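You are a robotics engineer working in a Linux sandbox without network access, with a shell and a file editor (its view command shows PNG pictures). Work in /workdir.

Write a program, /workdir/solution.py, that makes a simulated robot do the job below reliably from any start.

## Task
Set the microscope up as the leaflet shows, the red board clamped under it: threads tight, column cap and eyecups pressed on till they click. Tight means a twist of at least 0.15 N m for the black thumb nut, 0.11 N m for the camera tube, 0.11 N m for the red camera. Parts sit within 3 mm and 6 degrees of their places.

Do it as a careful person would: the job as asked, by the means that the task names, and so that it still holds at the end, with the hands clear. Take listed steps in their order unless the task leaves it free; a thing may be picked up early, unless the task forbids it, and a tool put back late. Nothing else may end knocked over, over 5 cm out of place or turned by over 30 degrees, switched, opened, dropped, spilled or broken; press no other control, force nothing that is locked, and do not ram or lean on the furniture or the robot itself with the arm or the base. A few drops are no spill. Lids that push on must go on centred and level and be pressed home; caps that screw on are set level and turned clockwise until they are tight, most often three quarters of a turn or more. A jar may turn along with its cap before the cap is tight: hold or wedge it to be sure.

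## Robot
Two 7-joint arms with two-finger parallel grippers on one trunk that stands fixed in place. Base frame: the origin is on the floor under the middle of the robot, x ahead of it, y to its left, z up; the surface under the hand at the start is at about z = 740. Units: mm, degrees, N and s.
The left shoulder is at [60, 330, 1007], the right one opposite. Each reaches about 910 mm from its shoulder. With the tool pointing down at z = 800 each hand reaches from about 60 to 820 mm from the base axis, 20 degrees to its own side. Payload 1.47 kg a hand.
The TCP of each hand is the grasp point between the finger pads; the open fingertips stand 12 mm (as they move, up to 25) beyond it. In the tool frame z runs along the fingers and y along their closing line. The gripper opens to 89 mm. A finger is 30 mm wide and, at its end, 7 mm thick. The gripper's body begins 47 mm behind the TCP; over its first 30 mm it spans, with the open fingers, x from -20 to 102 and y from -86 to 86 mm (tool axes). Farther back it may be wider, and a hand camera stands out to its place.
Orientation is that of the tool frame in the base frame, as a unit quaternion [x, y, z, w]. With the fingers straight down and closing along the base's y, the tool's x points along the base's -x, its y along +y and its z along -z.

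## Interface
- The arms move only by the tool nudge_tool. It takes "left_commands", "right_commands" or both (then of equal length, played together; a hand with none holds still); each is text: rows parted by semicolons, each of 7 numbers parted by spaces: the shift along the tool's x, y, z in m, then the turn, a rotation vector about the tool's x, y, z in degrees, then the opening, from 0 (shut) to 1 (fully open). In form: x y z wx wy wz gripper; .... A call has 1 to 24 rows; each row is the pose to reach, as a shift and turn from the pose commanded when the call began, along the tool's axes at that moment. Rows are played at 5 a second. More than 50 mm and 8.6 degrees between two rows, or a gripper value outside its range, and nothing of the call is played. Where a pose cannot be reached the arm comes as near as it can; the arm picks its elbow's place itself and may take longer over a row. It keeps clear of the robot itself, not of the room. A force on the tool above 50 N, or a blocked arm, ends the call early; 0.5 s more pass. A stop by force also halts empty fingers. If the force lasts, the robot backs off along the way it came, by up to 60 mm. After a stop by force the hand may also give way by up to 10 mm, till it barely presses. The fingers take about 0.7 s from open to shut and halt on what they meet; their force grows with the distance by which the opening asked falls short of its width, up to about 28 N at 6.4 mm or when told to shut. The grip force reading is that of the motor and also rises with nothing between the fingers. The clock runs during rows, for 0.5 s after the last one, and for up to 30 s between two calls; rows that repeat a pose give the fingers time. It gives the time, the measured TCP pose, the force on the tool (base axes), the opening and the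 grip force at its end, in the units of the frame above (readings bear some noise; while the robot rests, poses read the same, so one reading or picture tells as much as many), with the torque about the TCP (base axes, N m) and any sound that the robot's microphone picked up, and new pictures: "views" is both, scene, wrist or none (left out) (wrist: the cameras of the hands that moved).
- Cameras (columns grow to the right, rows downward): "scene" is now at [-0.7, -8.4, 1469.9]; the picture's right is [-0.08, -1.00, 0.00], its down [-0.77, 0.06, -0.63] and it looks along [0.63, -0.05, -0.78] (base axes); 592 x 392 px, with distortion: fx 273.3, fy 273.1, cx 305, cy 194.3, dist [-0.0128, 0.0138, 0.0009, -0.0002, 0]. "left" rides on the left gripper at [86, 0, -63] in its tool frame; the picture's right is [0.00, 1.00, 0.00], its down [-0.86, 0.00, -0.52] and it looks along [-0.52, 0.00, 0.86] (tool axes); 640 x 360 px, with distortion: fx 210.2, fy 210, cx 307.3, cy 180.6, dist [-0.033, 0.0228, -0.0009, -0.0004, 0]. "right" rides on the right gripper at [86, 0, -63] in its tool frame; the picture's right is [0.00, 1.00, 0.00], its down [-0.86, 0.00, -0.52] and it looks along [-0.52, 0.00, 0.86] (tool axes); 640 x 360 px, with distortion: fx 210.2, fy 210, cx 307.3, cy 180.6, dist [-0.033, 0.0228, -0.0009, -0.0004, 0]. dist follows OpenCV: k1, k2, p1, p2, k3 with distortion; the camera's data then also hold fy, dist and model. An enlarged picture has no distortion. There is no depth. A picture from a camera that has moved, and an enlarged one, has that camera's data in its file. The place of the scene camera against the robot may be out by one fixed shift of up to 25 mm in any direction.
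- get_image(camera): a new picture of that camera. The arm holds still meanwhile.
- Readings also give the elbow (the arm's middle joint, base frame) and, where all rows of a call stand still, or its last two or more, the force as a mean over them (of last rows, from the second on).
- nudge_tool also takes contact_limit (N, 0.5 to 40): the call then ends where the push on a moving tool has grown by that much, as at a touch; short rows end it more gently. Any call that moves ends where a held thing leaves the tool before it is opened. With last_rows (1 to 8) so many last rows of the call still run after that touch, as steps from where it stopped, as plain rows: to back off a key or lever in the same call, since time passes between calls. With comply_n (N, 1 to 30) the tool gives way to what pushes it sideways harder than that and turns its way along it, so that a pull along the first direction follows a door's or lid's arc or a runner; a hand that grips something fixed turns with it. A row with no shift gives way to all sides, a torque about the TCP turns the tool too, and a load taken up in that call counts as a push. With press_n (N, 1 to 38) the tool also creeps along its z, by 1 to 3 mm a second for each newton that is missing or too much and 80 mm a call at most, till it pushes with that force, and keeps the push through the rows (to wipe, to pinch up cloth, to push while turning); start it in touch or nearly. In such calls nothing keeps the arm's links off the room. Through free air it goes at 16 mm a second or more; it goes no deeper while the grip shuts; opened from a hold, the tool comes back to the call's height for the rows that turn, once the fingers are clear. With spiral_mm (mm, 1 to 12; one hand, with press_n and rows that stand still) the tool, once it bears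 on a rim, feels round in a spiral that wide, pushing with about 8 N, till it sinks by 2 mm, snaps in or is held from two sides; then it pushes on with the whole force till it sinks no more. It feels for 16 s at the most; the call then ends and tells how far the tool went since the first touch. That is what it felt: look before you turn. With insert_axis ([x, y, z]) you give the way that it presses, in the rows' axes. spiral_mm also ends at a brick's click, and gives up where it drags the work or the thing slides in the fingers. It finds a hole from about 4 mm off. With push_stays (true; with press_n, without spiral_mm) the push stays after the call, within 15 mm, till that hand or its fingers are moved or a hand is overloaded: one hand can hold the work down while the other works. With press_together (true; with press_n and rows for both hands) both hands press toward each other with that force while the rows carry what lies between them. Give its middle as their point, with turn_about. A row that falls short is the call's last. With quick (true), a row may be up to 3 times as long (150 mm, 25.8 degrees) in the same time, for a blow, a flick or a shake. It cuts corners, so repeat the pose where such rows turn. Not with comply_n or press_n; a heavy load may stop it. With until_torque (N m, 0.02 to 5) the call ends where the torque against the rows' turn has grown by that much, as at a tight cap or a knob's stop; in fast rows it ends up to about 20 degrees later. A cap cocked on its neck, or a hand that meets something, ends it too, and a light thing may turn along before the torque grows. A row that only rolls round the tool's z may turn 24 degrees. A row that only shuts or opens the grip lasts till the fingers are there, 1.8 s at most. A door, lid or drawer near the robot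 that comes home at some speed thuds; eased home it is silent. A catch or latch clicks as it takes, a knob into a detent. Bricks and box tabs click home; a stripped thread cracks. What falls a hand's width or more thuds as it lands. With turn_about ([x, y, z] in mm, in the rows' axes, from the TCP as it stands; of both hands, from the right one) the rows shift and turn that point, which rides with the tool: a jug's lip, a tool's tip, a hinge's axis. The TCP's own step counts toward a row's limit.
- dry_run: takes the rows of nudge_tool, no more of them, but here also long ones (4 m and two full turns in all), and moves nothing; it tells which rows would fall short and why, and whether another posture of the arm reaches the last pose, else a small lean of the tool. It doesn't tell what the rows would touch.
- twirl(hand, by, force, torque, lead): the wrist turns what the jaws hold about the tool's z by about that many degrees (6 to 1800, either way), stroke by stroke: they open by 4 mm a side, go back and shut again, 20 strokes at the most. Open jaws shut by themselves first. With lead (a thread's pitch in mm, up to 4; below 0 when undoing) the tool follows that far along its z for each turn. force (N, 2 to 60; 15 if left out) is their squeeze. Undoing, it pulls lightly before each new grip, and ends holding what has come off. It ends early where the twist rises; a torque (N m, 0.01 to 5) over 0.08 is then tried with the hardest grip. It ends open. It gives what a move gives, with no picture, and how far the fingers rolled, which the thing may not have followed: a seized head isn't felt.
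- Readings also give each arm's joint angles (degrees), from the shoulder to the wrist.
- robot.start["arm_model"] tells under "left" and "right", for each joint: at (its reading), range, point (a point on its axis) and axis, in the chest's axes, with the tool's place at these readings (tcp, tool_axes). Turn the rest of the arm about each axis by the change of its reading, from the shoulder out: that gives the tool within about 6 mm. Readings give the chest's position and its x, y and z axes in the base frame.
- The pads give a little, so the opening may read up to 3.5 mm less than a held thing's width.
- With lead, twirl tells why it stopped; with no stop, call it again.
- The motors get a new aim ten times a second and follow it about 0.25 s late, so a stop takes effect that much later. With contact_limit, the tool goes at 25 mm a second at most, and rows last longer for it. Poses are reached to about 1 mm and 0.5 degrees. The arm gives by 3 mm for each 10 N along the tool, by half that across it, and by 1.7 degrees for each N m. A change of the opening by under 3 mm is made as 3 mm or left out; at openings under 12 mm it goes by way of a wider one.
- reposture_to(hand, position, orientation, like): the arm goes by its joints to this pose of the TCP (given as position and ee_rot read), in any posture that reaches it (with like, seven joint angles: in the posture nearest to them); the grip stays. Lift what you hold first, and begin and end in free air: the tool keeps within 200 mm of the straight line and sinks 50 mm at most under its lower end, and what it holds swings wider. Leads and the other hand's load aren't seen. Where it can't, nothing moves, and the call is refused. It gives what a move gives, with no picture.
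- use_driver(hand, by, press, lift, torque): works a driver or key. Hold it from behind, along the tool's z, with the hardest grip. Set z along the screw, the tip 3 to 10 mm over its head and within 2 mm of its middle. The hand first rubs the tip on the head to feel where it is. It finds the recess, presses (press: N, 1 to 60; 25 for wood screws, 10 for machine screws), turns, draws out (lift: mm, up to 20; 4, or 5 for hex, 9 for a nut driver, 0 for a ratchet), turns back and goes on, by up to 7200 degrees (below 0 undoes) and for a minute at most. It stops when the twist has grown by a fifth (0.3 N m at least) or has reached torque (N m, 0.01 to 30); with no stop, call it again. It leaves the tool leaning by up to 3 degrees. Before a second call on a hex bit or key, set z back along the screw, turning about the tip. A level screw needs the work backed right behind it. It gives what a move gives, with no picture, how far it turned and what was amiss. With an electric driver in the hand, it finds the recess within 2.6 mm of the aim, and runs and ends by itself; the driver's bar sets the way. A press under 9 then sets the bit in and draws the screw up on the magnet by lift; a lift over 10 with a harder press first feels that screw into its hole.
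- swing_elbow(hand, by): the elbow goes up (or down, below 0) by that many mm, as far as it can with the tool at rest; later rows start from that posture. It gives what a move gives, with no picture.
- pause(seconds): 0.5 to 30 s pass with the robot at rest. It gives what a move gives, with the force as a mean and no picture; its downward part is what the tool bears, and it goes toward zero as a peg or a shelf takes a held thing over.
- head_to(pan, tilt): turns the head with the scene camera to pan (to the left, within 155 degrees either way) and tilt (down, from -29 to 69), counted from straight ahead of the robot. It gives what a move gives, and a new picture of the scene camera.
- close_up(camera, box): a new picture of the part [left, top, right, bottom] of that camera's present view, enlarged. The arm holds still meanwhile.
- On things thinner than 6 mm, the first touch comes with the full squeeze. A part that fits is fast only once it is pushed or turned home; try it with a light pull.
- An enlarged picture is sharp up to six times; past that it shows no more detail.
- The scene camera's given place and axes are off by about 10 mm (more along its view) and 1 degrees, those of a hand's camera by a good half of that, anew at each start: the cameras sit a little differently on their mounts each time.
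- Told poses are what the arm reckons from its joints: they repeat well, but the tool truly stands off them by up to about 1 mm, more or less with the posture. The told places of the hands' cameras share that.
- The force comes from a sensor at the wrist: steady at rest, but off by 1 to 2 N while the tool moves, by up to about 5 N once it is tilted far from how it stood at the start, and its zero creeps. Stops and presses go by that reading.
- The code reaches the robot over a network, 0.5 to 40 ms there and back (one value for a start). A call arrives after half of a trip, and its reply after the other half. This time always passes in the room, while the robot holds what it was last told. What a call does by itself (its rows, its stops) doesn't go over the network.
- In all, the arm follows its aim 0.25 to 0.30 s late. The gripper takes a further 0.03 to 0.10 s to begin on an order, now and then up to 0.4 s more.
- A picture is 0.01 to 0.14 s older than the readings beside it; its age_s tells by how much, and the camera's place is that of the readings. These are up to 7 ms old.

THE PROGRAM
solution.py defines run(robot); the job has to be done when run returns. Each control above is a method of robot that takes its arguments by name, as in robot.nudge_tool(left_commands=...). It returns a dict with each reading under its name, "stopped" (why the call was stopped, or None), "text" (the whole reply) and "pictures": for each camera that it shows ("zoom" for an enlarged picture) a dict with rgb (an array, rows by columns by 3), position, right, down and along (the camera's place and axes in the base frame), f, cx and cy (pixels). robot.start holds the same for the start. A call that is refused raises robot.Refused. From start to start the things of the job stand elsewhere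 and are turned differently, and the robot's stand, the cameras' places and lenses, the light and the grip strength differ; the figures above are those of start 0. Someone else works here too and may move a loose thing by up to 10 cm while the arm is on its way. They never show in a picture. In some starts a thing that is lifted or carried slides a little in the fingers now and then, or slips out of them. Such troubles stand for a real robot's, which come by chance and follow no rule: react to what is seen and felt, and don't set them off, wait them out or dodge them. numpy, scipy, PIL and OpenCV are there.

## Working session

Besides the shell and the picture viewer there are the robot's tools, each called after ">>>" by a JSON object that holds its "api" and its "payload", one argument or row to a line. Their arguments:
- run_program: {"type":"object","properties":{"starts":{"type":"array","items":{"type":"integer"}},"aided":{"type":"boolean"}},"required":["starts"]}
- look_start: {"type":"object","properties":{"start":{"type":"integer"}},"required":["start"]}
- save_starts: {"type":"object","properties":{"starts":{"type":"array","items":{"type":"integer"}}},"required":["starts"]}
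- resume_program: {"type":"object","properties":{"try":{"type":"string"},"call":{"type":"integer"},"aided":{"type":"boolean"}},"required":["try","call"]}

Start 0 reads:
time: 0.0
left_position: [343.8, 186.5, 1105.4]
left_ee_rot: [0.0, 1.0, 0.0, 0.0]
left_wrist_force: [0.0, 0.0, 0.0]
left_ft_torque: [0.0, 0.0, 0.0]
left_grip_width: 88.8
left_grip_force: 0.0
left_joint angles: [52.1, -32.3, -17.6, 122.1, -9.3, 89.1, -142.8]
left_elbow: [2.1, 430.1, 1281.0]
right_position: [437.0, -152.6, 1016.5]
right_ee_rot: [0.003, 1.0, 0.001, 0.001]
right_wrist_force: [0.0, 0.0, 0.0]
right_ft_torque: [0.0, 0.0, 0.0]
right_grip_width: 88.8
right_grip_force: 0.1
right_joint angles: [83.0, -20.0, -50.8, 120.9, -16.1, 72.6, -140.8]
right_elbow: [92.1, -403.0, 1293.8]
chest position: [0.0, -0.0, 1006.9]
chest axes: [[1.0, 0.0004, 0.0], [-0.0004, 1.0, 0.0], [0.0, 0.0, 1.0]]
head pan, tilt: [-4.8, 50.8]
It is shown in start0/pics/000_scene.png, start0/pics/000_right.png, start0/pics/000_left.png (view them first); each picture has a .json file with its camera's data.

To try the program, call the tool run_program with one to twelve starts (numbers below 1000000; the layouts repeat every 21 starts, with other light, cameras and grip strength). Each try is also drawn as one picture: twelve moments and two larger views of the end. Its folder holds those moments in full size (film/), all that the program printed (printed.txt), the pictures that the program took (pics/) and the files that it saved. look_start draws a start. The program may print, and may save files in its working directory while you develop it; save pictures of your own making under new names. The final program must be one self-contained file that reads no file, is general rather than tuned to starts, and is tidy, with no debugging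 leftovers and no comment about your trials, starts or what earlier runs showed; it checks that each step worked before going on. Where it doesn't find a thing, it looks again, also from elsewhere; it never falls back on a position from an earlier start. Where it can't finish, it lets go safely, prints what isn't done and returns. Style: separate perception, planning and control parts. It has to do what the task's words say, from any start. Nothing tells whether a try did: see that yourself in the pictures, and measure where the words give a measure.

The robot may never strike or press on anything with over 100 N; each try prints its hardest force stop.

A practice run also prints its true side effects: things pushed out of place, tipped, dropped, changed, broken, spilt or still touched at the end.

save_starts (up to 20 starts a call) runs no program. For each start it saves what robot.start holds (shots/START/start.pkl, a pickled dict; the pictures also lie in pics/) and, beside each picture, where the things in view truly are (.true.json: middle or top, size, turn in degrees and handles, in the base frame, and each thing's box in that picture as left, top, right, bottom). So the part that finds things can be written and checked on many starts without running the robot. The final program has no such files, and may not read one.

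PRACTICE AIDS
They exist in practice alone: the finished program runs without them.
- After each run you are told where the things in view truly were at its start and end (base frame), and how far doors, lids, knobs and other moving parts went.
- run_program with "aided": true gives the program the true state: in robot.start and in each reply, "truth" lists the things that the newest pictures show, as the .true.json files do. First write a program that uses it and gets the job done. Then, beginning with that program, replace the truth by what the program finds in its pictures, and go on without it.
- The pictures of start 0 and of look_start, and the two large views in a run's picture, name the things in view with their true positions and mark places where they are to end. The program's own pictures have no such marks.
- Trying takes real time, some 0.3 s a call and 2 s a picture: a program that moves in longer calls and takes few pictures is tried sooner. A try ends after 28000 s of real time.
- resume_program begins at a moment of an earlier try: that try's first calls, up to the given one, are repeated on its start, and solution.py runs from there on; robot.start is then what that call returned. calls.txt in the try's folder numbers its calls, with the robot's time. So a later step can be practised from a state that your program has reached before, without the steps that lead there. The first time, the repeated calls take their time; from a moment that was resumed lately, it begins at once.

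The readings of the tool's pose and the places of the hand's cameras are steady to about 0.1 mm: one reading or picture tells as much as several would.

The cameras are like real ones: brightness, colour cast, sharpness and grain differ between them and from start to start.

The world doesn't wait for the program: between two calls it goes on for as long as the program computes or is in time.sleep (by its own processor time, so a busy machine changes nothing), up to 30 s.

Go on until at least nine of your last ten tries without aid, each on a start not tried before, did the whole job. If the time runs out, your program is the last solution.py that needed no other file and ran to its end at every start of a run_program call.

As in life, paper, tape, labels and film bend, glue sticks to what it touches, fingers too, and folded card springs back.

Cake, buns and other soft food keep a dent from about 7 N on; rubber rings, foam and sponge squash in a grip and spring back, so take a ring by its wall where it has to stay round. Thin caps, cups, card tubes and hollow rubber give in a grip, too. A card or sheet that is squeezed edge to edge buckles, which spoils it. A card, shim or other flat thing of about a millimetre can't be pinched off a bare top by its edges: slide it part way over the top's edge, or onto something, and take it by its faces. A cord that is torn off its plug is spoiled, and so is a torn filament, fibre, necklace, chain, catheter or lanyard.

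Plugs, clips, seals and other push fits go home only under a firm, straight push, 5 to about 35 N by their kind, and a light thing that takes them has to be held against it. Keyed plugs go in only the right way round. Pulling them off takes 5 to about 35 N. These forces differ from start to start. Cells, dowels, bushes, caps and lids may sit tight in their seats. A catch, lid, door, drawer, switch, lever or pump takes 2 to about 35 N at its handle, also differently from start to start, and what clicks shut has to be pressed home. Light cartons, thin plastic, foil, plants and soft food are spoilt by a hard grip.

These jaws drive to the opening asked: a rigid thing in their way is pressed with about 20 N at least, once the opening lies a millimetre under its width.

```bash
cd /workdir; ls -laR . | head -60; for f in start0/pics/*.json; do echo $f; cat $f; echo; done; nproc; free -g; python3 -V; pip list 2>/dev/null
```

```text
.:
total 16
drwxr-xr-x  4 agent agent 4096 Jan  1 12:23 .
drwxr-xr-x 22 root  root  4096 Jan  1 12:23 ..
drwxr-xr-x  2 agent agent 4096 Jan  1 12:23 pics
drwxr-xr-x  3 agent agent 4096 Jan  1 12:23 start0

./pics:
total 8
drwxr-xr-x 2 agent agent 4096 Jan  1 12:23 .
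drwxr-xr-x 4 agent agent 4096 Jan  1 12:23 ..

./start0:
total 12
drwxr-xr-x 3 agent agent 4096 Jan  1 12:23 .
drwxr-xr-x 4 agent agent 4096 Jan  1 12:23 ..
drwxr-xr-x 2 agent agent 4096 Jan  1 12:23 pics

./start0/pics:
total 996
drwxr-xr-x 2 agent agent   4096 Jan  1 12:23 .
drwxr-xr-x 3 agent agent   4096 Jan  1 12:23 ..
-rw-r--r-- 1 agent agent    274 Jan  1  1970 000_left.json
-rw-r--r-- 1 agent agent 326976 Jan  1  1970 000_left.png
-rw-r--r-- 1 agent agent    274 Jan  1  1970 000_right.json
-rw-r--r-- 1 agent agent 298436 Jan  1  1970 000_right.png
-rw-r--r-- 1 agent agent    273 Jan  1  1970 000_scene.json
-rw-r--r-- 1 agent agent 368659 Jan  1  1970 000_scene.png
start0/pics/000_left.json
{"position": [257.6, 185.9, 1167.9], "right": [0.0008, 1.0, -0.0002], "down": [0.8567, -0.0005, 0.5157], "along": [0.5157, -0.0006, -0.8567], "f": 210.2, "cx": 307.3, "cy": 180.6, "fy": 210.0, "dist": [-0.033, 0.0228, -0.0009, -0.0004, 0], "model": "radial", "age_s": 0.021}
start0/pics/000_right.json
{"position": [351.5, -152.6, 1078.2], "right": [0.0058, 1.0, 0.0011], "down": [0.8554, -0.0055, 0.5181], "along": [0.5181, -0.0021, -0.8554], "f": 210.2, "cx": 307.3, "cy": 180.6, "fy": 210.0, "dist": [-0.033, 0.0228, -0.0009, -0.0004, 0], "model": "radial", "age_s": 0.037}
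start0/pics/000_scene.json
{"position": [-0.7, -8.4, 1469.9], "right": [-0.0826, -0.9966, 0.0], "down": [-0.7726, 0.064, -0.6316], "along": [0.6295, -0.0522, -0.7753], "f": 273.3, "cx": 305.0, "cy": 194.3, "fy": 273.1, "dist": [-0.0128, 0.0138, 0.0009, -0.0002, 0], "model": "radial", "age_s": 0.014}
2
               total        used        free      shared  buff/cache   available
Mem:               3           0           3           0           0           3
Swap:              0           0           0
Python 3.13.15
```

View /workdir/start0/pics/000_scene.png

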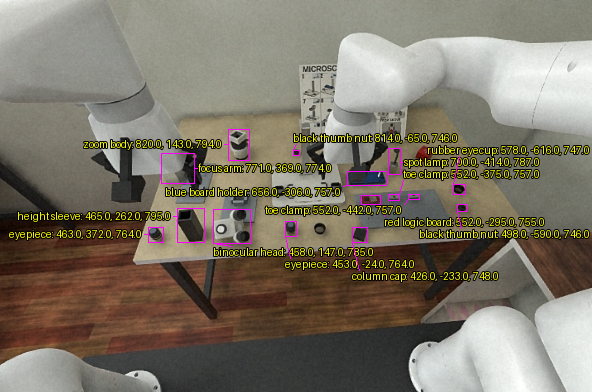

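View /workdir/start0/pics/000_right.png

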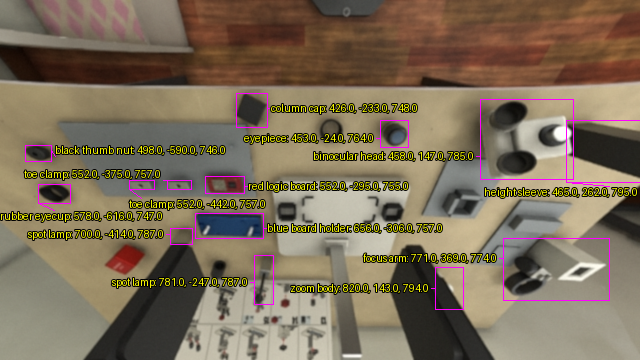

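View /workdir/start0/pics/000_left.png

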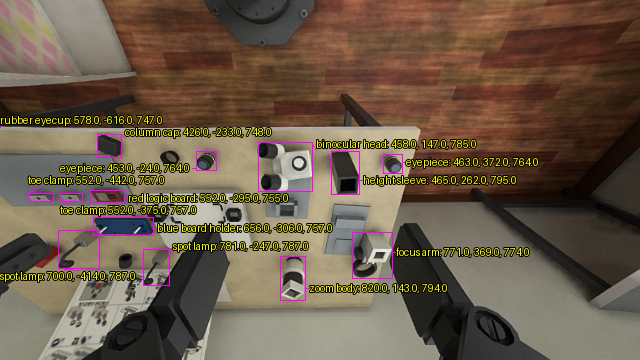

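>>> {"api": "save_starts", "payload": {
  "starts": [0,1,2,3,4,5,6,7,8,9,10,11,12,13,14,15,16,17,18,19]
}}

```text
shots/0: start.pkl, pics/000_scene.true.json, pics/000_right.true.json, pics/000_left.true.json
shots/1: start.pkl, pics/000_scene.true.json, pics/000_right.true.json, pics/000_left.true.json
shots/2: start.pkl, pics/000_scene.true.json, pics/000_right.true.json, pics/000_left.true.json
shots/3: start.pkl, pics/000_scene.true.json, pics/000_right.true.json, pics/000_left.true.json
shots/4: start.pkl, pics/000_scene.true.json, pics/000_right.true.json, pics/000_left.true.json
shots/5: start.pkl, pics/000_scene.true.json, pics/000_right.true.json, pics/000_left.true.json
shots/6: start.pkl, pics/000_scene.true.json, pics/000_right.true.json, pics/000_left.true.json
shots/7: start.pkl, pics/000_scene.true.json, pics/000_right.true.json, pics/000_left.true.json
shots/8: start.pkl, pics/000_scene.true.json, pics/000_right.true.json, pics/000_left.true.json
shots/9: start.pkl, pics/000_scene.true.json, pics/000_right.true.json, pics/000_left.true.json
shots/10: start.pkl, pics/000_scene.true.json, pics/000_right.true.json, pics/000_left.true.json
shots/11: start.pkl, pics/000_scene.true.json, pics/000_right.true.json, pics/000_left.true.json
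shots/12: start.pkl, pics/000_scene.true.json, pics/000_right.true.json, pics/000_left.true.json
shots/13: start.pkl, pics/000_scene.true.json, pics/000_right.true.json, pics/000_left.true.json
shots/14: start.pkl, pics/000_scene.true.json, pics/000_right.true.json, pics/000_left.true.json
shots/15: start.pkl, pics/000_scene.true.json, pics/000_right.true.json, pics/000_left.true.json
shots/16: start.pkl, pics/000_scene.true.json, pics/000_right.true.json, pics/000_left.true.json
shots/17: start.pkl, pics/000_scene.true.json, pics/000_right.true.json, pics/000_left.true.json
shots/18: start.pkl, pics/000_scene.true.json, pics/000_right.true.json, pics/000_left.true.json
shots/19: start.pkl, pics/000_scene.true.json, pics/000_right.true.json, pics/000_left.true.json
```

>>> {"api": "look_start", "payload": {
  "start": 1
}}

```text
time: 0.0
left_position: [437.3, 151.6, 998.4]
left_ee_rot: [-0.001, 1.0, 0.0, 0.0]
left_wrist_force: [0.0, 0.0, 0.0]
left_ft_torque: [0.0, 0.0, 0.0]
left_grip_width: 88.8
left_grip_force: 0.0
left_joint angles: [39.6, -11.4, -13.3, 123.5, -2.8, 67.5, -152.3]
left_elbow: [61.8, 344.0, 1304.0]
right_position: [420.9, -193.0, 1054.7]
right_ee_rot: [0.0, 1.0, 0.0, 0.001]
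right_wrist_force: [0.0, 0.0, 0.0]
right_ft_torque: [0.0, 0.0, 0.0]
right_grip_width: 88.8
right_grip_force: 0.0
right_joint angles: [81.6, -30.2, -47.8, 120.0, -22.2, 82.0, -138.7]
right_elbow: [82.0, -451.0, 1278.0]
chest position: [0.1, 0.2, 1007.1]
chest axes: [[1.0, 0.0004, 0.0], [-0.0004, 1.0, 0.0], [0.0, 0.0, 1.0]]
head pan, tilt: [-2.5, 48.2]
pictures: runs/002_start1/pics/000_scene.png, runs/002_start1/pics/000_right.png, runs/002_start1/pics/000_left.png
```

```bash
cd /workdir; ls -R shots/0 runs; cat shots/0/pics/000_scene.true.json; echo; python3 -c "
import pickle
d=pickle.load(open('shots/0/start.pkl','rb'))
for k,v in d.items():
    if k=='pictures':
        for c,p in v.items(): print(c,{a:(b if a!='rgb' else b.shape) for a,b in p.items()})
    else: print(k,repr(v))
"
```

```text
runs:
002_start1

runs/002_start1:
pics

runs/002_start1/pics:
000_left.json
000_left.png
000_right.json
000_right.png
000_scene.json
000_scene.png

shots/0:
pics
start.pkl

shots/0/pics:
000_left.json
000_left.png
000_left.true.json
000_right.json
000_right.png
000_right.true.json
000_scene.json
000_scene.png
000_scene.true.json
{"time_s": 0.0, "things": [{"name": "blue board holder", "centre": [656.0, -306.0, 757.0], "size": [128.0, 52.0, 35.0], "yaw": -91.0, "tilt": 0, "foot_top_z": [740.0, 775.0], "box": [347, 171, 386, 185]}, {"name": "red logic board", "centre": [552.0, -295.0, 755.0], "size": [62.0, 34.0, 4.0], "yaw": -90.0, "tilt": 0, "foot_top_z": [753.0, 757.0], "box": [361, 195, 380, 204]}, {"name": "toe clamp", "centre": [552.0, -375.0, 757.0], "size": [34.0, 16.0, 8.0], "yaw": -90.0, "tilt": 0, "foot_top_z": [753.0, 761.0], "box": [388, 194, 399, 200]}, {"name": "toe clamp", "centre": [552.0, -442.0, 757.0], "size": [34.0, 16.0, 8.0], "yaw": -90.0, "tilt": 0, "foot_top_z":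 [753.0, 761.0], "box": [408, 194, 419, 199]}, {"name": "height sleeve", "centre": [465.0, 262.0, 795.0], "size": [38.0, 38.0, 110.0], "yaw": 3.0, "tilt": 0, "foot_top_z": [740.0, 850.0], "box": [177, 208, 204, 242]}, {"name": "focus arm", "centre": [771.0, 369.0, 774.0], "size": [82.0, 160.0, 60.0], "yaw": 81.0, "tilt": 5, "foot_top_z": [738.0, 810.0], "box": [161, 153, 194, 183]}, {"name": "zoom body", "centre": [820.0, 143.0, 794.0], "size": [64.0, 78.0, 108.0], "yaw": -128.0, "tilt": 0, "foot_top_z": [740.0, 848.0], "box": [228, 129, 249, 160]}, {"name": "binocular head", "centre": [458.0, 147.0, 785.0], "size": [98.0, 99.0, 90.0], "yaw": 8.0, "tilt": 35, "foot_top_z": [720.0, 850.0], "box": [213, 209, 250, 243]}, {"name": "eyepiece", "centre": [463.0, 372.0, 764.0], "size": [29.0, 29.0, 48.0], "yaw": 115.0, "tilt": 0, "foot_top_z": [740.0, 788.0], "box": [148, 227, 163, 242]}, {"name": "eyepiece", "centre": [453.0, -24.0, 764.0], "size": [29.0, 29.0, 48.0], "yaw": 3.0, "tilt": 0, "foot_top_z": [740.0, 788.0], "box": [285, 221, 296, 236]}, {"name": "spot lamp", "centre": [700.0, -414.0, 787.0], "size": [49.0, 24.0, 93.0], "yaw": -12.0, "tilt": 0, "foot_top_z": [740.0, 833.0], "box": [388, 148, 400, 174]}, {"name": "spot lamp", "centre": [781.0, -247.0, 787.0], "size": [49.0, 24.0, 93.0], "yaw": -15.0, "tilt": 0, "foot_top_z": [740.0, 833.0]}, {"name": "black thumb nut", "centre": [814.0, -65.0, 746.0], "size": [24.0, 24.0, 13.0], "yaw": -76.0, "tilt": 0, "foot_top_z": [740.0, 753.0], "box": [293, 150, 299, 155]}, {"name": "black thumb nut", "centre": [498.0, -590.0, 746.0], "size": [24.0, 24.0, 13.0], "yaw": 148.0, "tilt": 0, "foot_top_z": [740.0, 753.0], "box": [457, 204, 466, 211]}, {"name": "column cap", "centre": [426.0, -233.0, 748.0], "size": [34.0, 34.0, 16.0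], "yaw": -29.0, "tilt": 0, "foot_top_z": [740.0, 756.0], "box": [352, 227, 367, 242]}, {"name": "rubber eyecup", "centre": [578.0, -616.0, 747.0], "size": [36.0, 36.0, 14.0], "yaw": 32.0, "tilt": 0, "foot_top_z": [740.0, 754.0], "box": [453, 184, 465, 194]}]}
stopped None
text 'time: 0.0\nleft_position: [343.8, 186.5, 1105.4]\nleft_ee_rot: [0.0, 1.0, 0.0, 0.0]\nleft_wrist_force: [0.0, 0.0, 0.0]\nleft_ft_torque: [0.0, 0.0, 0.0]\nleft_grip_width: 88.8\nleft_grip_force: 0.0\nleft_joint angles: [52.1, -32.3, -17.6, 122.1, -9.3, 89.1, -142.8]\nleft_elbow: [2.1, 430.1, 1281.0]\nright_position: [437.0, -152.6, 1016.5]\nright_ee_rot: [0.003, 1.0, 0.001, 0.001]\nright_wrist_force: [0.0, 0.0, 0.0]\nright_ft_torque: [0.0, 0.0, 0.0]\nright_grip_width: 88.8\nright_grip_force: 0.1\nright_joint angles: [83.0, -20.0, -50.8, 120.9, -16.1, 72.6, -140.8]\nright_elbow: [92.1, -403.0, 1293.8]\nchest position: [0.0, -0.0, 1006.9]\nchest axes: [[1.0, 0.0004, 0.0], [-0.0004, 1.0, 0.0], [0.0, 0.0, 1.0]]\nhead pan, tilt: [-4.8, 50.8]'
time 0.0
left_position [343.8, 186.5, 1105.4]
left_ee_rot [0.0, 1.0, 0.0, 0.0]
left_wrist_force [0.0, 0.0, 0.0]
left_ft_torque [0.0, 0.0, 0.0]
left_grip_width 88.8
left_grip_force 0.0
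left_joint angles [52.1, -32.3, -17.6, 122.1, -9.3, 89.1, -142.8]
left_elbow [2.1, 430.1, 1281.0]
right_position [437.0, -152.6, 1016.5]
right_ee_rot [0.003, 1.0, 0.001, 0.001]
right_wrist_force [0.0, 0.0, 0.0]
right_ft_torque [0.0, 0.0, 0.0]
right_grip_width 88.8
right_grip_force 0.1
right_joint angles [83.0, -20.0, -50.8, 120.9, -16.1, 72.6, -140.8]
right_elbow [92.1, -403.0, 1293.8]
chest position [0.0, -0.0, 1006.9]
chest axes [[1.0, 0.0004, 0.0], [-0.0004, 1.0, 0.0], [0.0, 0.0, 1.0]]
head pan, tilt [-4.8, 50.8]
scene {'position': array([-7.0000e-01, -8.4000e+00,  1.4699e+03]), 'right': array([-0.0826, -0.9966,  0.    ]), 'down': array([-0.7726,  0.064 , -0.6316]), 'along': array([ 0.6295, -0.0522, -0.7753]), 'f': 273.3, 'cx': 305.0, 'cy': 194.3, 'fy': 273.1, 'dist': array([-0.0128,  0.0138,  0.0009, -0.0002,  0.    ]), 'model': 'radial', 'age_s': 0.014, 'rgb': (392, 592, 3)}
right {'position': array([ 351.5, -152.6, 1078.2]), 'right': array([0.0058, 1.    , 0.0011]), 'down': array([ 0.8554, -0.0055,  0.5181]), 'along': array([ 0.5181, -0.0021, -0.8554]), 'f': 210.2, 'cx': 307.3, 'cy': 180.6, 'fy': 210.0, 'dist': array([-0.033 ,  0.0228, -0.0009, -0.0004,  0.    ]), 'model': 'radial', 'age_s': 0.037, 'rgb': (360, 640, 3)}
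left {'position': array([ 257.6,  185.9, 1167.9]), 'right': array([ 8.e-04,  1.e+00, -2.e-04]), 'down': array([ 8.567e-01, -5.000e-04,  5.157e-01]), 'along': array([ 5.157e-01, -6.000e-04, -8.567e-01]), 'f': 210.2, 'cx': 307.3, 'cy': 180.6, 'fy': 210.0, 'dist': array([-0.033 ,  0.0228, -0.0009, -0.0004,  0.    ]), 'model': 'radial', 'age_s': 0.021, 'rgb': (360, 640, 3)}
arm_model {'left': {'at': [52.07, -32.34, -17.62, 122.05, -9.32, 89.09, -142.83], 'range': [[-175.0, 175.0], [-116.0, 118.0], [-175.0, 175.0], [-3.0, 181.0], [-175.0, 175.0], [-95.0, 178.0], [-175.0, 175.0]], 'point': [[60.0, 330.0, 0.0], [60.0, 330.0, 0.0], [-36.3, 453.6, 247.6], [2.2, 430.1, 274.3], [283.5, 232.2, 345.2], [283.5, 232.2, 345.2], [344.0, 186.3, 248.2]], 'axis': [[0.0, 0.0, -1.0], [0.7888, 0.6147, 0.0], [0.3288, -0.422, -0.8449], [0.5946, 0.7876, -0.1619], [-0.7964, 0.6046, 0.0163], [0.6047, 0.7965, 0.0], [0.0004, -0.0002, 1.0]], 'slides': [False, False, False, False, False, False, False], 'tcp': [344.0, 186.3, 98.4], 'tool_axes': [[-1.0, 0.0005, 0.0004], [0.0005, 1.0, 0.0002], [-0.0004, 0.0002, -1.0]]}, 'right': {'at': [83.02, -19.95, -50.81, 120.86, -16.08, 72.59, -140.83], 'range': [[-175.0, 175.0], [-116.0, 118.0], [-175.0, 175.0], [-3.0, 181.0], [-175.0, 175.0], [-95.0, 178.0], [-175.0, 175.0]], 'point': [[60.0, -330.0, 0.0], [60.0, -330.0, 0.0], [47.9, -429.3, 275.4], [92.0, -403.2, 286.7], [377.4, -200.9, 256.1], [377.4, -200.9, 256.1], [436.7, -153.1, 159.3]], 'axis': [[0.0, 0.0, 1.0], [-0.9926, 0.1215, 0.0], [-0.0415, -0.3388, 0.94], [-0.5388, 0.7999, 0.2645], [0.7436, 0.5991, -0.297], [-0.6274, 0.7787, -0.0001], [0.0018, 0.0014, -1.0]], 'slides': [False, False, False, False, False, False, False], 'tcp': [437.0, -152.9, 9.5], 'tool_axes': [[-1.0, 0.0054, -0.0018], [0.0054, 1.0, 0.0014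], [0.0018, 0.0014, -1.0]]}}
```

View /workdir/runs/002_start1/pics/000_scene.png

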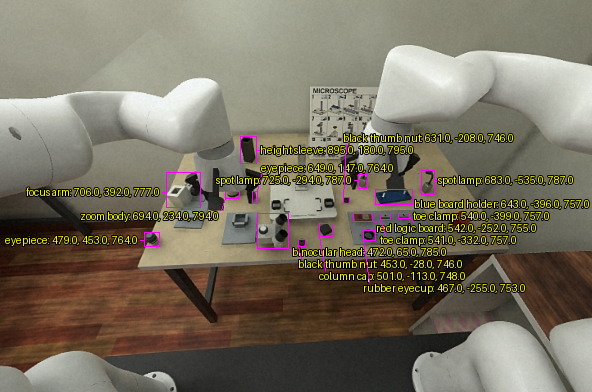

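```bash
cd /workdir; cat > solution.py <<'EOF'
import numpy as np
from PIL import Image
def run(robot):
    print([m for m in dir(robot) if not m.startswith('_')])
    print(robot.start.keys())
    import json
    print(json.dumps(robot.start.get('truth'),indent=0,default=str)[:200])
    r=robot.close_up(camera='scene',box=[295,80,395,160])
    print(r['text']); print({k:(v if k!='rgb' else v.shape) for k,v in r['pictures']['zoom'].items()})
    r=robot.nudge_tool(left_commands=';'.join('%f %f 0 0 0 0 1'%(0.02*i,0.04*i) for i in range(1,9)),right_commands=';'.join('%f %f 0 0 0 0 1'%(0.02*i,-0.04*i) for i in range(1,9)),views='both')
    print(r['text'])
    print(r.keys())
    r=robot.close_up(camera='scene',box=[295,80,395,160])
    r=robot.close_up(camera='scene',box=[260,130,360,230])
    r=robot.close_up(camera='scene',box=[140,130,290,260])
    r=robot.close_up(camera='scene',box=[340,150,490,260])
    print(r['text'])
    print(r.get('truth'))
EOF
```

```text
(no output)
```

>>> {"api": "run_program", "payload": {
  "starts": [1],
  "aided": true
}}

```text
start 1: the program ran to its end; ended at 3 s after 6 calls; force stops 0; side effects: none; picture: runs/003_start1/film.png
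truly, at the start (base frame, mm): blue board holder middle [643.0, -396.0, 757.0], turned 98.0 degrees; red logic board middle [542.0, -252.0, 755.0], turned -91.0 degrees; toe clamp middle [541.0, -332.0, 757.0], turned -91.0 degrees; toe clamp middle [540.0, -399.0, 757.0], turned -91.0 degrees; height sleeve middle [895.0, 180.0, 795.0], turned 159.0 degrees; focus arm middle [706.0, 392.0, 777.0], turned 71.0 degrees; zoom body middle [694.0, 234.0, 794.0], turned 2.0 degrees; binocular head middle [472.0, 65.0, 785.0], turned 0.0 degrees; eyepiece middle [479.0, 453.0, 764.0], turned 7.0 degrees; eyepiece middle [649.0, 147.0, 764.0], turned -34.0 degrees; spot lamp middle [683.0, -535.0, 787.0], turned 14.0 degrees; spot lamp middle [725.0, -294.0, 787.0], turned -32.0 degrees; black thumb nut middle [453.0, -28.0, 746.0], turned -55.0 degrees; black thumb nut middle [631.0, -208.0, 746.0], turned 43.0 degrees; column cap middle [501.0, -113.0, 748.0], turned -153.0 degrees; rubber eyecup middle [467.0, -255.0, 753.0], turned 91.0 degrees
truly, at the end (base frame, mm): blue board holder middle [643.0, -396.0, 757.0], turned 98.0 degrees; red logic board middle [542.0, -252.0, 755.0], turned -91.0 degrees; toe clamp middle [541.0, -332.0, 757.0], turned -91.0 degrees; toe clamp middle [540.0, -399.0, 757.0], turned -91.0 degrees; height sleeve middle [895.0, 180.0, 795.0], turned 159.0 degrees; focus arm middle [706.0, 392.0, 777.0], turned 71.0 degrees; zoom body middle [694.0, 234.0, 794.0], turned 2.0 degrees; binocular head middle [472.0, 65.0, 785.0], turned 0.0 degrees; eyepiece middle [479.0, 453.0, 764.0], turned 7.0 degrees; eyepiece middle [649.0, 147.0, 764.0], turned -34.0 degrees; spot lamp middle [683.0, -535.0, 787.0], turned 14.0 degrees; spot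 lamp middle [725.0, -294.0, 787.0], turned -32.0 degrees; black thumb nut middle [453.0, -28.0, 746.0], turned -55.0 degrees; black thumb nut middle [631.0, -208.0, 746.0], turned 43.0 degrees; column cap middle [501.0, -113.0, 748.0], turned -153.0 degrees; rubber eyecup middle [467.0, -255.0, 753.0], turned 91.0 degrees
', 'right_elbow', "left joints allow a turn about the tool's z of", "right joints allow a turn about the tool's z of", 'chest position', 'chest axes', 'head pan, tilt', 'truth', 'pictures'])
3.55 times; it has an f, cx and cy of its own
[{'name': 'blue board holder', 'centre': [643.0, -396.0, 757.0], 'size': [128.0, 52.0, 35.0], 'yaw': 98.0, 'tilt': 0, 'foot_top_z': [740.0, 775.0]}, {'name': 'red logic board', 'centre': [542.0, -252.0, 755.0], 'size': [62.0, 34.0, 4.0], 'yaw': -91.0, 'tilt': 0, 'foot_top_z': [753.0, 757.0]}, {'name': 'toe clamp', 'centre': [541.0, -332.0, 757.0], 'size': [34.0, 16.0, 8.0], 'yaw': -91.0, 'tilt': 0, 'foot_top_z': [753.0, 761.0]}, {'name': 'toe clamp', 'centre': [540.0, -399.0, 757.0], 'size': [34.0, 16.0, 8.0], 'yaw': -91.0, 'tilt': 0, 'foot_top_z': [753.0, 761.0]}, {'name': 'height sleeve', 'centre': [895.0, 180.0, 795.0], 'size': [38.0, 38.0, 110.0], 'yaw': 159.0, 'tilt': 0, 'foot_top_z': [740.0, 850.0]}, {'name': 'focus arm', 'centre': [706.0, 392.0, 777.0], 'size': [82.0, 160.0, 60.0], 'yaw': 71.0, 'tilt': 10, 'foot_top_z': [737.0, 817.0]}, {'name': 'zoom body', 'centre': [694.0, 234.0, 794.0], 'size': [64.0, 78.0, 108.0], 'yaw': 2.0, 'tilt': 0, 'foot_top_z': [740.0, 848.0]}, {'name': 'binocular head', 'centre': [472.0, 65.0, 785.0], 'size': [98.0, 99.0, 90.0], 'yaw': 0.0, 'tilt': 0, 'foot_top_z': [740.0, 831.0]}, {'name': 'eyepiece', 'centre': [479.0, 453.0, 764.0], 'size': [29.0, 29.0, 48.0], 'yaw': 7.0, 'tilt': 0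, 'foot_top_z': [740.0, 788.0]}, {'name': 'eyepiece', 'centre': [649.0, 147.0, 764.0], 'size': [29.0, 29.0, 48.0], 'yaw': -34.0, 'tilt': 0, 'foot_top_z': [740.0, 788.0]}, {'name': 'spot lamp', 'centre': [683.0, -535.0, 787.0], 'size': [49.0, 24.0, 93.0], 'yaw': 14.0, 'tilt': 0, 'foot_top_z': [740.0, 833.0]}, {'name': 'spot lamp', 'centre': [725.0, -294.0, 787.0], 'size': [49.0, 24.0, 93.0], 'yaw': -32.0, 'tilt': 0, 'foot_top_z': [740.0, 833.0]}, {'name': 'black thumb nut', 'centre': [453.0, -28.0, 746.0], 'size': [24.0, 24.0, 13.0], 'yaw': -55.0, 'tilt': 0, 'foot_top_z': [740.0, 753.0]}, {'name': 'black thumb nut', 'centre': [631.0, -208.0, 746.0], 'size': [24.0, 24.0, 13.0], 'yaw': 43.0, 'tilt': 0, 'foot_top_z': [740.0, 753.0]}, {'name': 'column cap', 'centre': [501.0, -113.0, 748.0], 'size': [34.0, 34.0, 16.0], 'yaw': -153.0, 'tilt': 0, 'foot_top_z': [740.0, 756.0]}, {'name': 'rubber eyecup', 'centre': [467.0, -255.0, 753.0], 'size': [36.0, 36.0, 14.0], 'yaw': 91.0, 'tilt': 0, 'foot_top_z': [746.0, 760.0]}]
```

```bash
cd /workdir; ls -R runs/003_start1; cat runs/003_start1/printed.txt | cut -c1-600; cat runs/003_start1/calls.txt
```

```text
runs/003_start1:
calls.txt
film
film.png
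pics
printed.txt
solution.py

runs/003_start1/film:
00_0s.png
01_0s.png
02_0s.png
03_3s.png
04_3s.png
05_3s.png
06_3s.png
07_3s.png
08_3s.png
09_3s.png
10_3s.png
11_3s.png

runs/003_start1/pics:
000_left.json
000_left.png
000_right.json
000_right.png
000_scene.json
000_scene.png
001_zoom.json
001_zoom.png
002_left.json
002_left.png
002_right.json
002_right.png
002_scene.json
002_scene.png
003_zoom.json
003_zoom.png
004_zoom.json
004_zoom.png
005_zoom.json
005_zoom.png
006_zoom.json
006_zoom.png
['Refused', 'start']
dict_keys(['stopped', 'text', 'time', 'left_position', 'left_ee_rot', 'left_wrist_force', 'left_ft_torque', 'left_grip_width', 'left_grip_force', 'left_joint angles', 'left_elbow', 'right_position', 'right_ee_rot', 'right_wrist_force', 'right_ft_torque', 'right_grip_width', 'right_grip_force', 'right_joint angles', 'right_elbow', 'chest position', 'chest axes', 'head pan, tilt', 'truth', 'pictures', 'arm_model'])
[
{
"name": "blue board holder",
"centre": [
643.0,
-396.0,
757.0
],
"size": [
128.0,
52.0,
35.0
],
"yaw": 98.0,
"tilt": 0,
"foot_top_z": [
740.0,
775.0
]
},
{
"name": "red logic board",
"centre": [
5
4.87 times; it has an f, cx and cy of its own
{'position': array([   3.3,   -4.6, 1474.8]), 'right': array([-0.0437, -0.999 ,  0.    ]), 'down': array([-0.7445,  0.0326, -0.6668]), 'along': array([ 0.6661, -0.0292, -0.7453]), 'f': 1222.0, 'cx': 100.0, 'cy': 559.8, 'age_s': 0.077, 'rgb': (393, 592, 3)}
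time: 3.0
left_position: [277.5, 471.3, 998.9]
left_ee_rot: [-0.001, 1.0, 0.0, 0.0]
left_wrist_force: [0.3, 0.1, 0.0]
left_ft_torque: [-0.01, 0.04, 0.0]
left_grip_width: 88.8
left_grip_force: 0.1
left_joint angles: [36.8, -70.8, -42.6, 144.4, -40.2, 97.8, -166.6]
left_elbow: [-130.1, 516.1, 1139.9]
right_position: [259.9, -512.6, 1054.4]
right_ee_rot: [0.0, 1.0, 0.0, 0.0]
right_wrist_force: [0.0, 0.0, -0.1]
right_ft_torque: [0.0, 0.0, 0.01]
right_grip_width: 88.8
right_grip_force: 0.0
right_joint angles: [46.6, -77.7, -40.0, 132.0, -43.7, 114.4, -165.1]
right_elbow: [-106.0, -555.1, 1109.2]
left joints allow a turn about the tool's z of: [50.0, -360.0]
right joints allow a turn about the tool's z of: [360.0, -50.0]
chest position: [0.1, 0.2, 1007.1]
chest axes: [[1.0, 0.0, 0.0], [0.0, 1.0, 0.0], [0.0, 0.0, 1.0]]
head pan, tilt: [-2.5, 48.2]
dict_keys(['stopped', 'text', 'time', 'left_position', 'left_ee_rot', 'left_wrist_force', 'left_ft_torque', 'left_grip_width', 'left_grip_force', 'left_joint angles', 'left_elbow', 'right_position', 'right_ee_rot', 'right_wrist_force', 'right_ft_torque', 'right_grip_width', 'right_grip_force', 'right_joint angles', 'right_elbow', "left joints allow a turn about the tool's z of", "right joints allow a turn about the tool's z of", 'chest position', 'chest axes', 'head pan, tilt', 'truth', 'pictures'])
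3.55 times; it has an f, cx and cy of its own
[{'name': 'blue board holder', 'centre': [643.0, -396.0, 757.0], 'size': [128.0, 52.0, 35.0], 'yaw': 98.0, 'tilt': 0, 'foot_top_z': [740.0, 775.0]}, {'name': 'red logic board', 'centre': [542.0, -252.0, 755.0], 'size': [62.0, 34.0, 4.0], 'yaw': -91.0, 'tilt': 0, 'foot_top_z': [753.0, 757.0]}, {'name': 'toe clamp', 'centre': [541.0, -332.0, 757.0], 'size': [34.0, 16.0, 8.0], 'yaw': -91.0, 'tilt': 0, 'foot_top_z': [753.0, 761.0]}, {'name': 'toe clamp', 'centre': [540.0, -399.0, 757.0], 'size': [34.0, 16.0, 8.0], 'yaw': -91.0, 'tilt': 0, 'foot_top_z': [753.0, 761.0]}, {'name': 'height sleeve', 'c
1 0.1 s close_up
2 3.0 s nudge_tool
3 3.1 s close_up
4 3.1 s close_up
5 3.1 s close_up
6 3.2 s close_up
```

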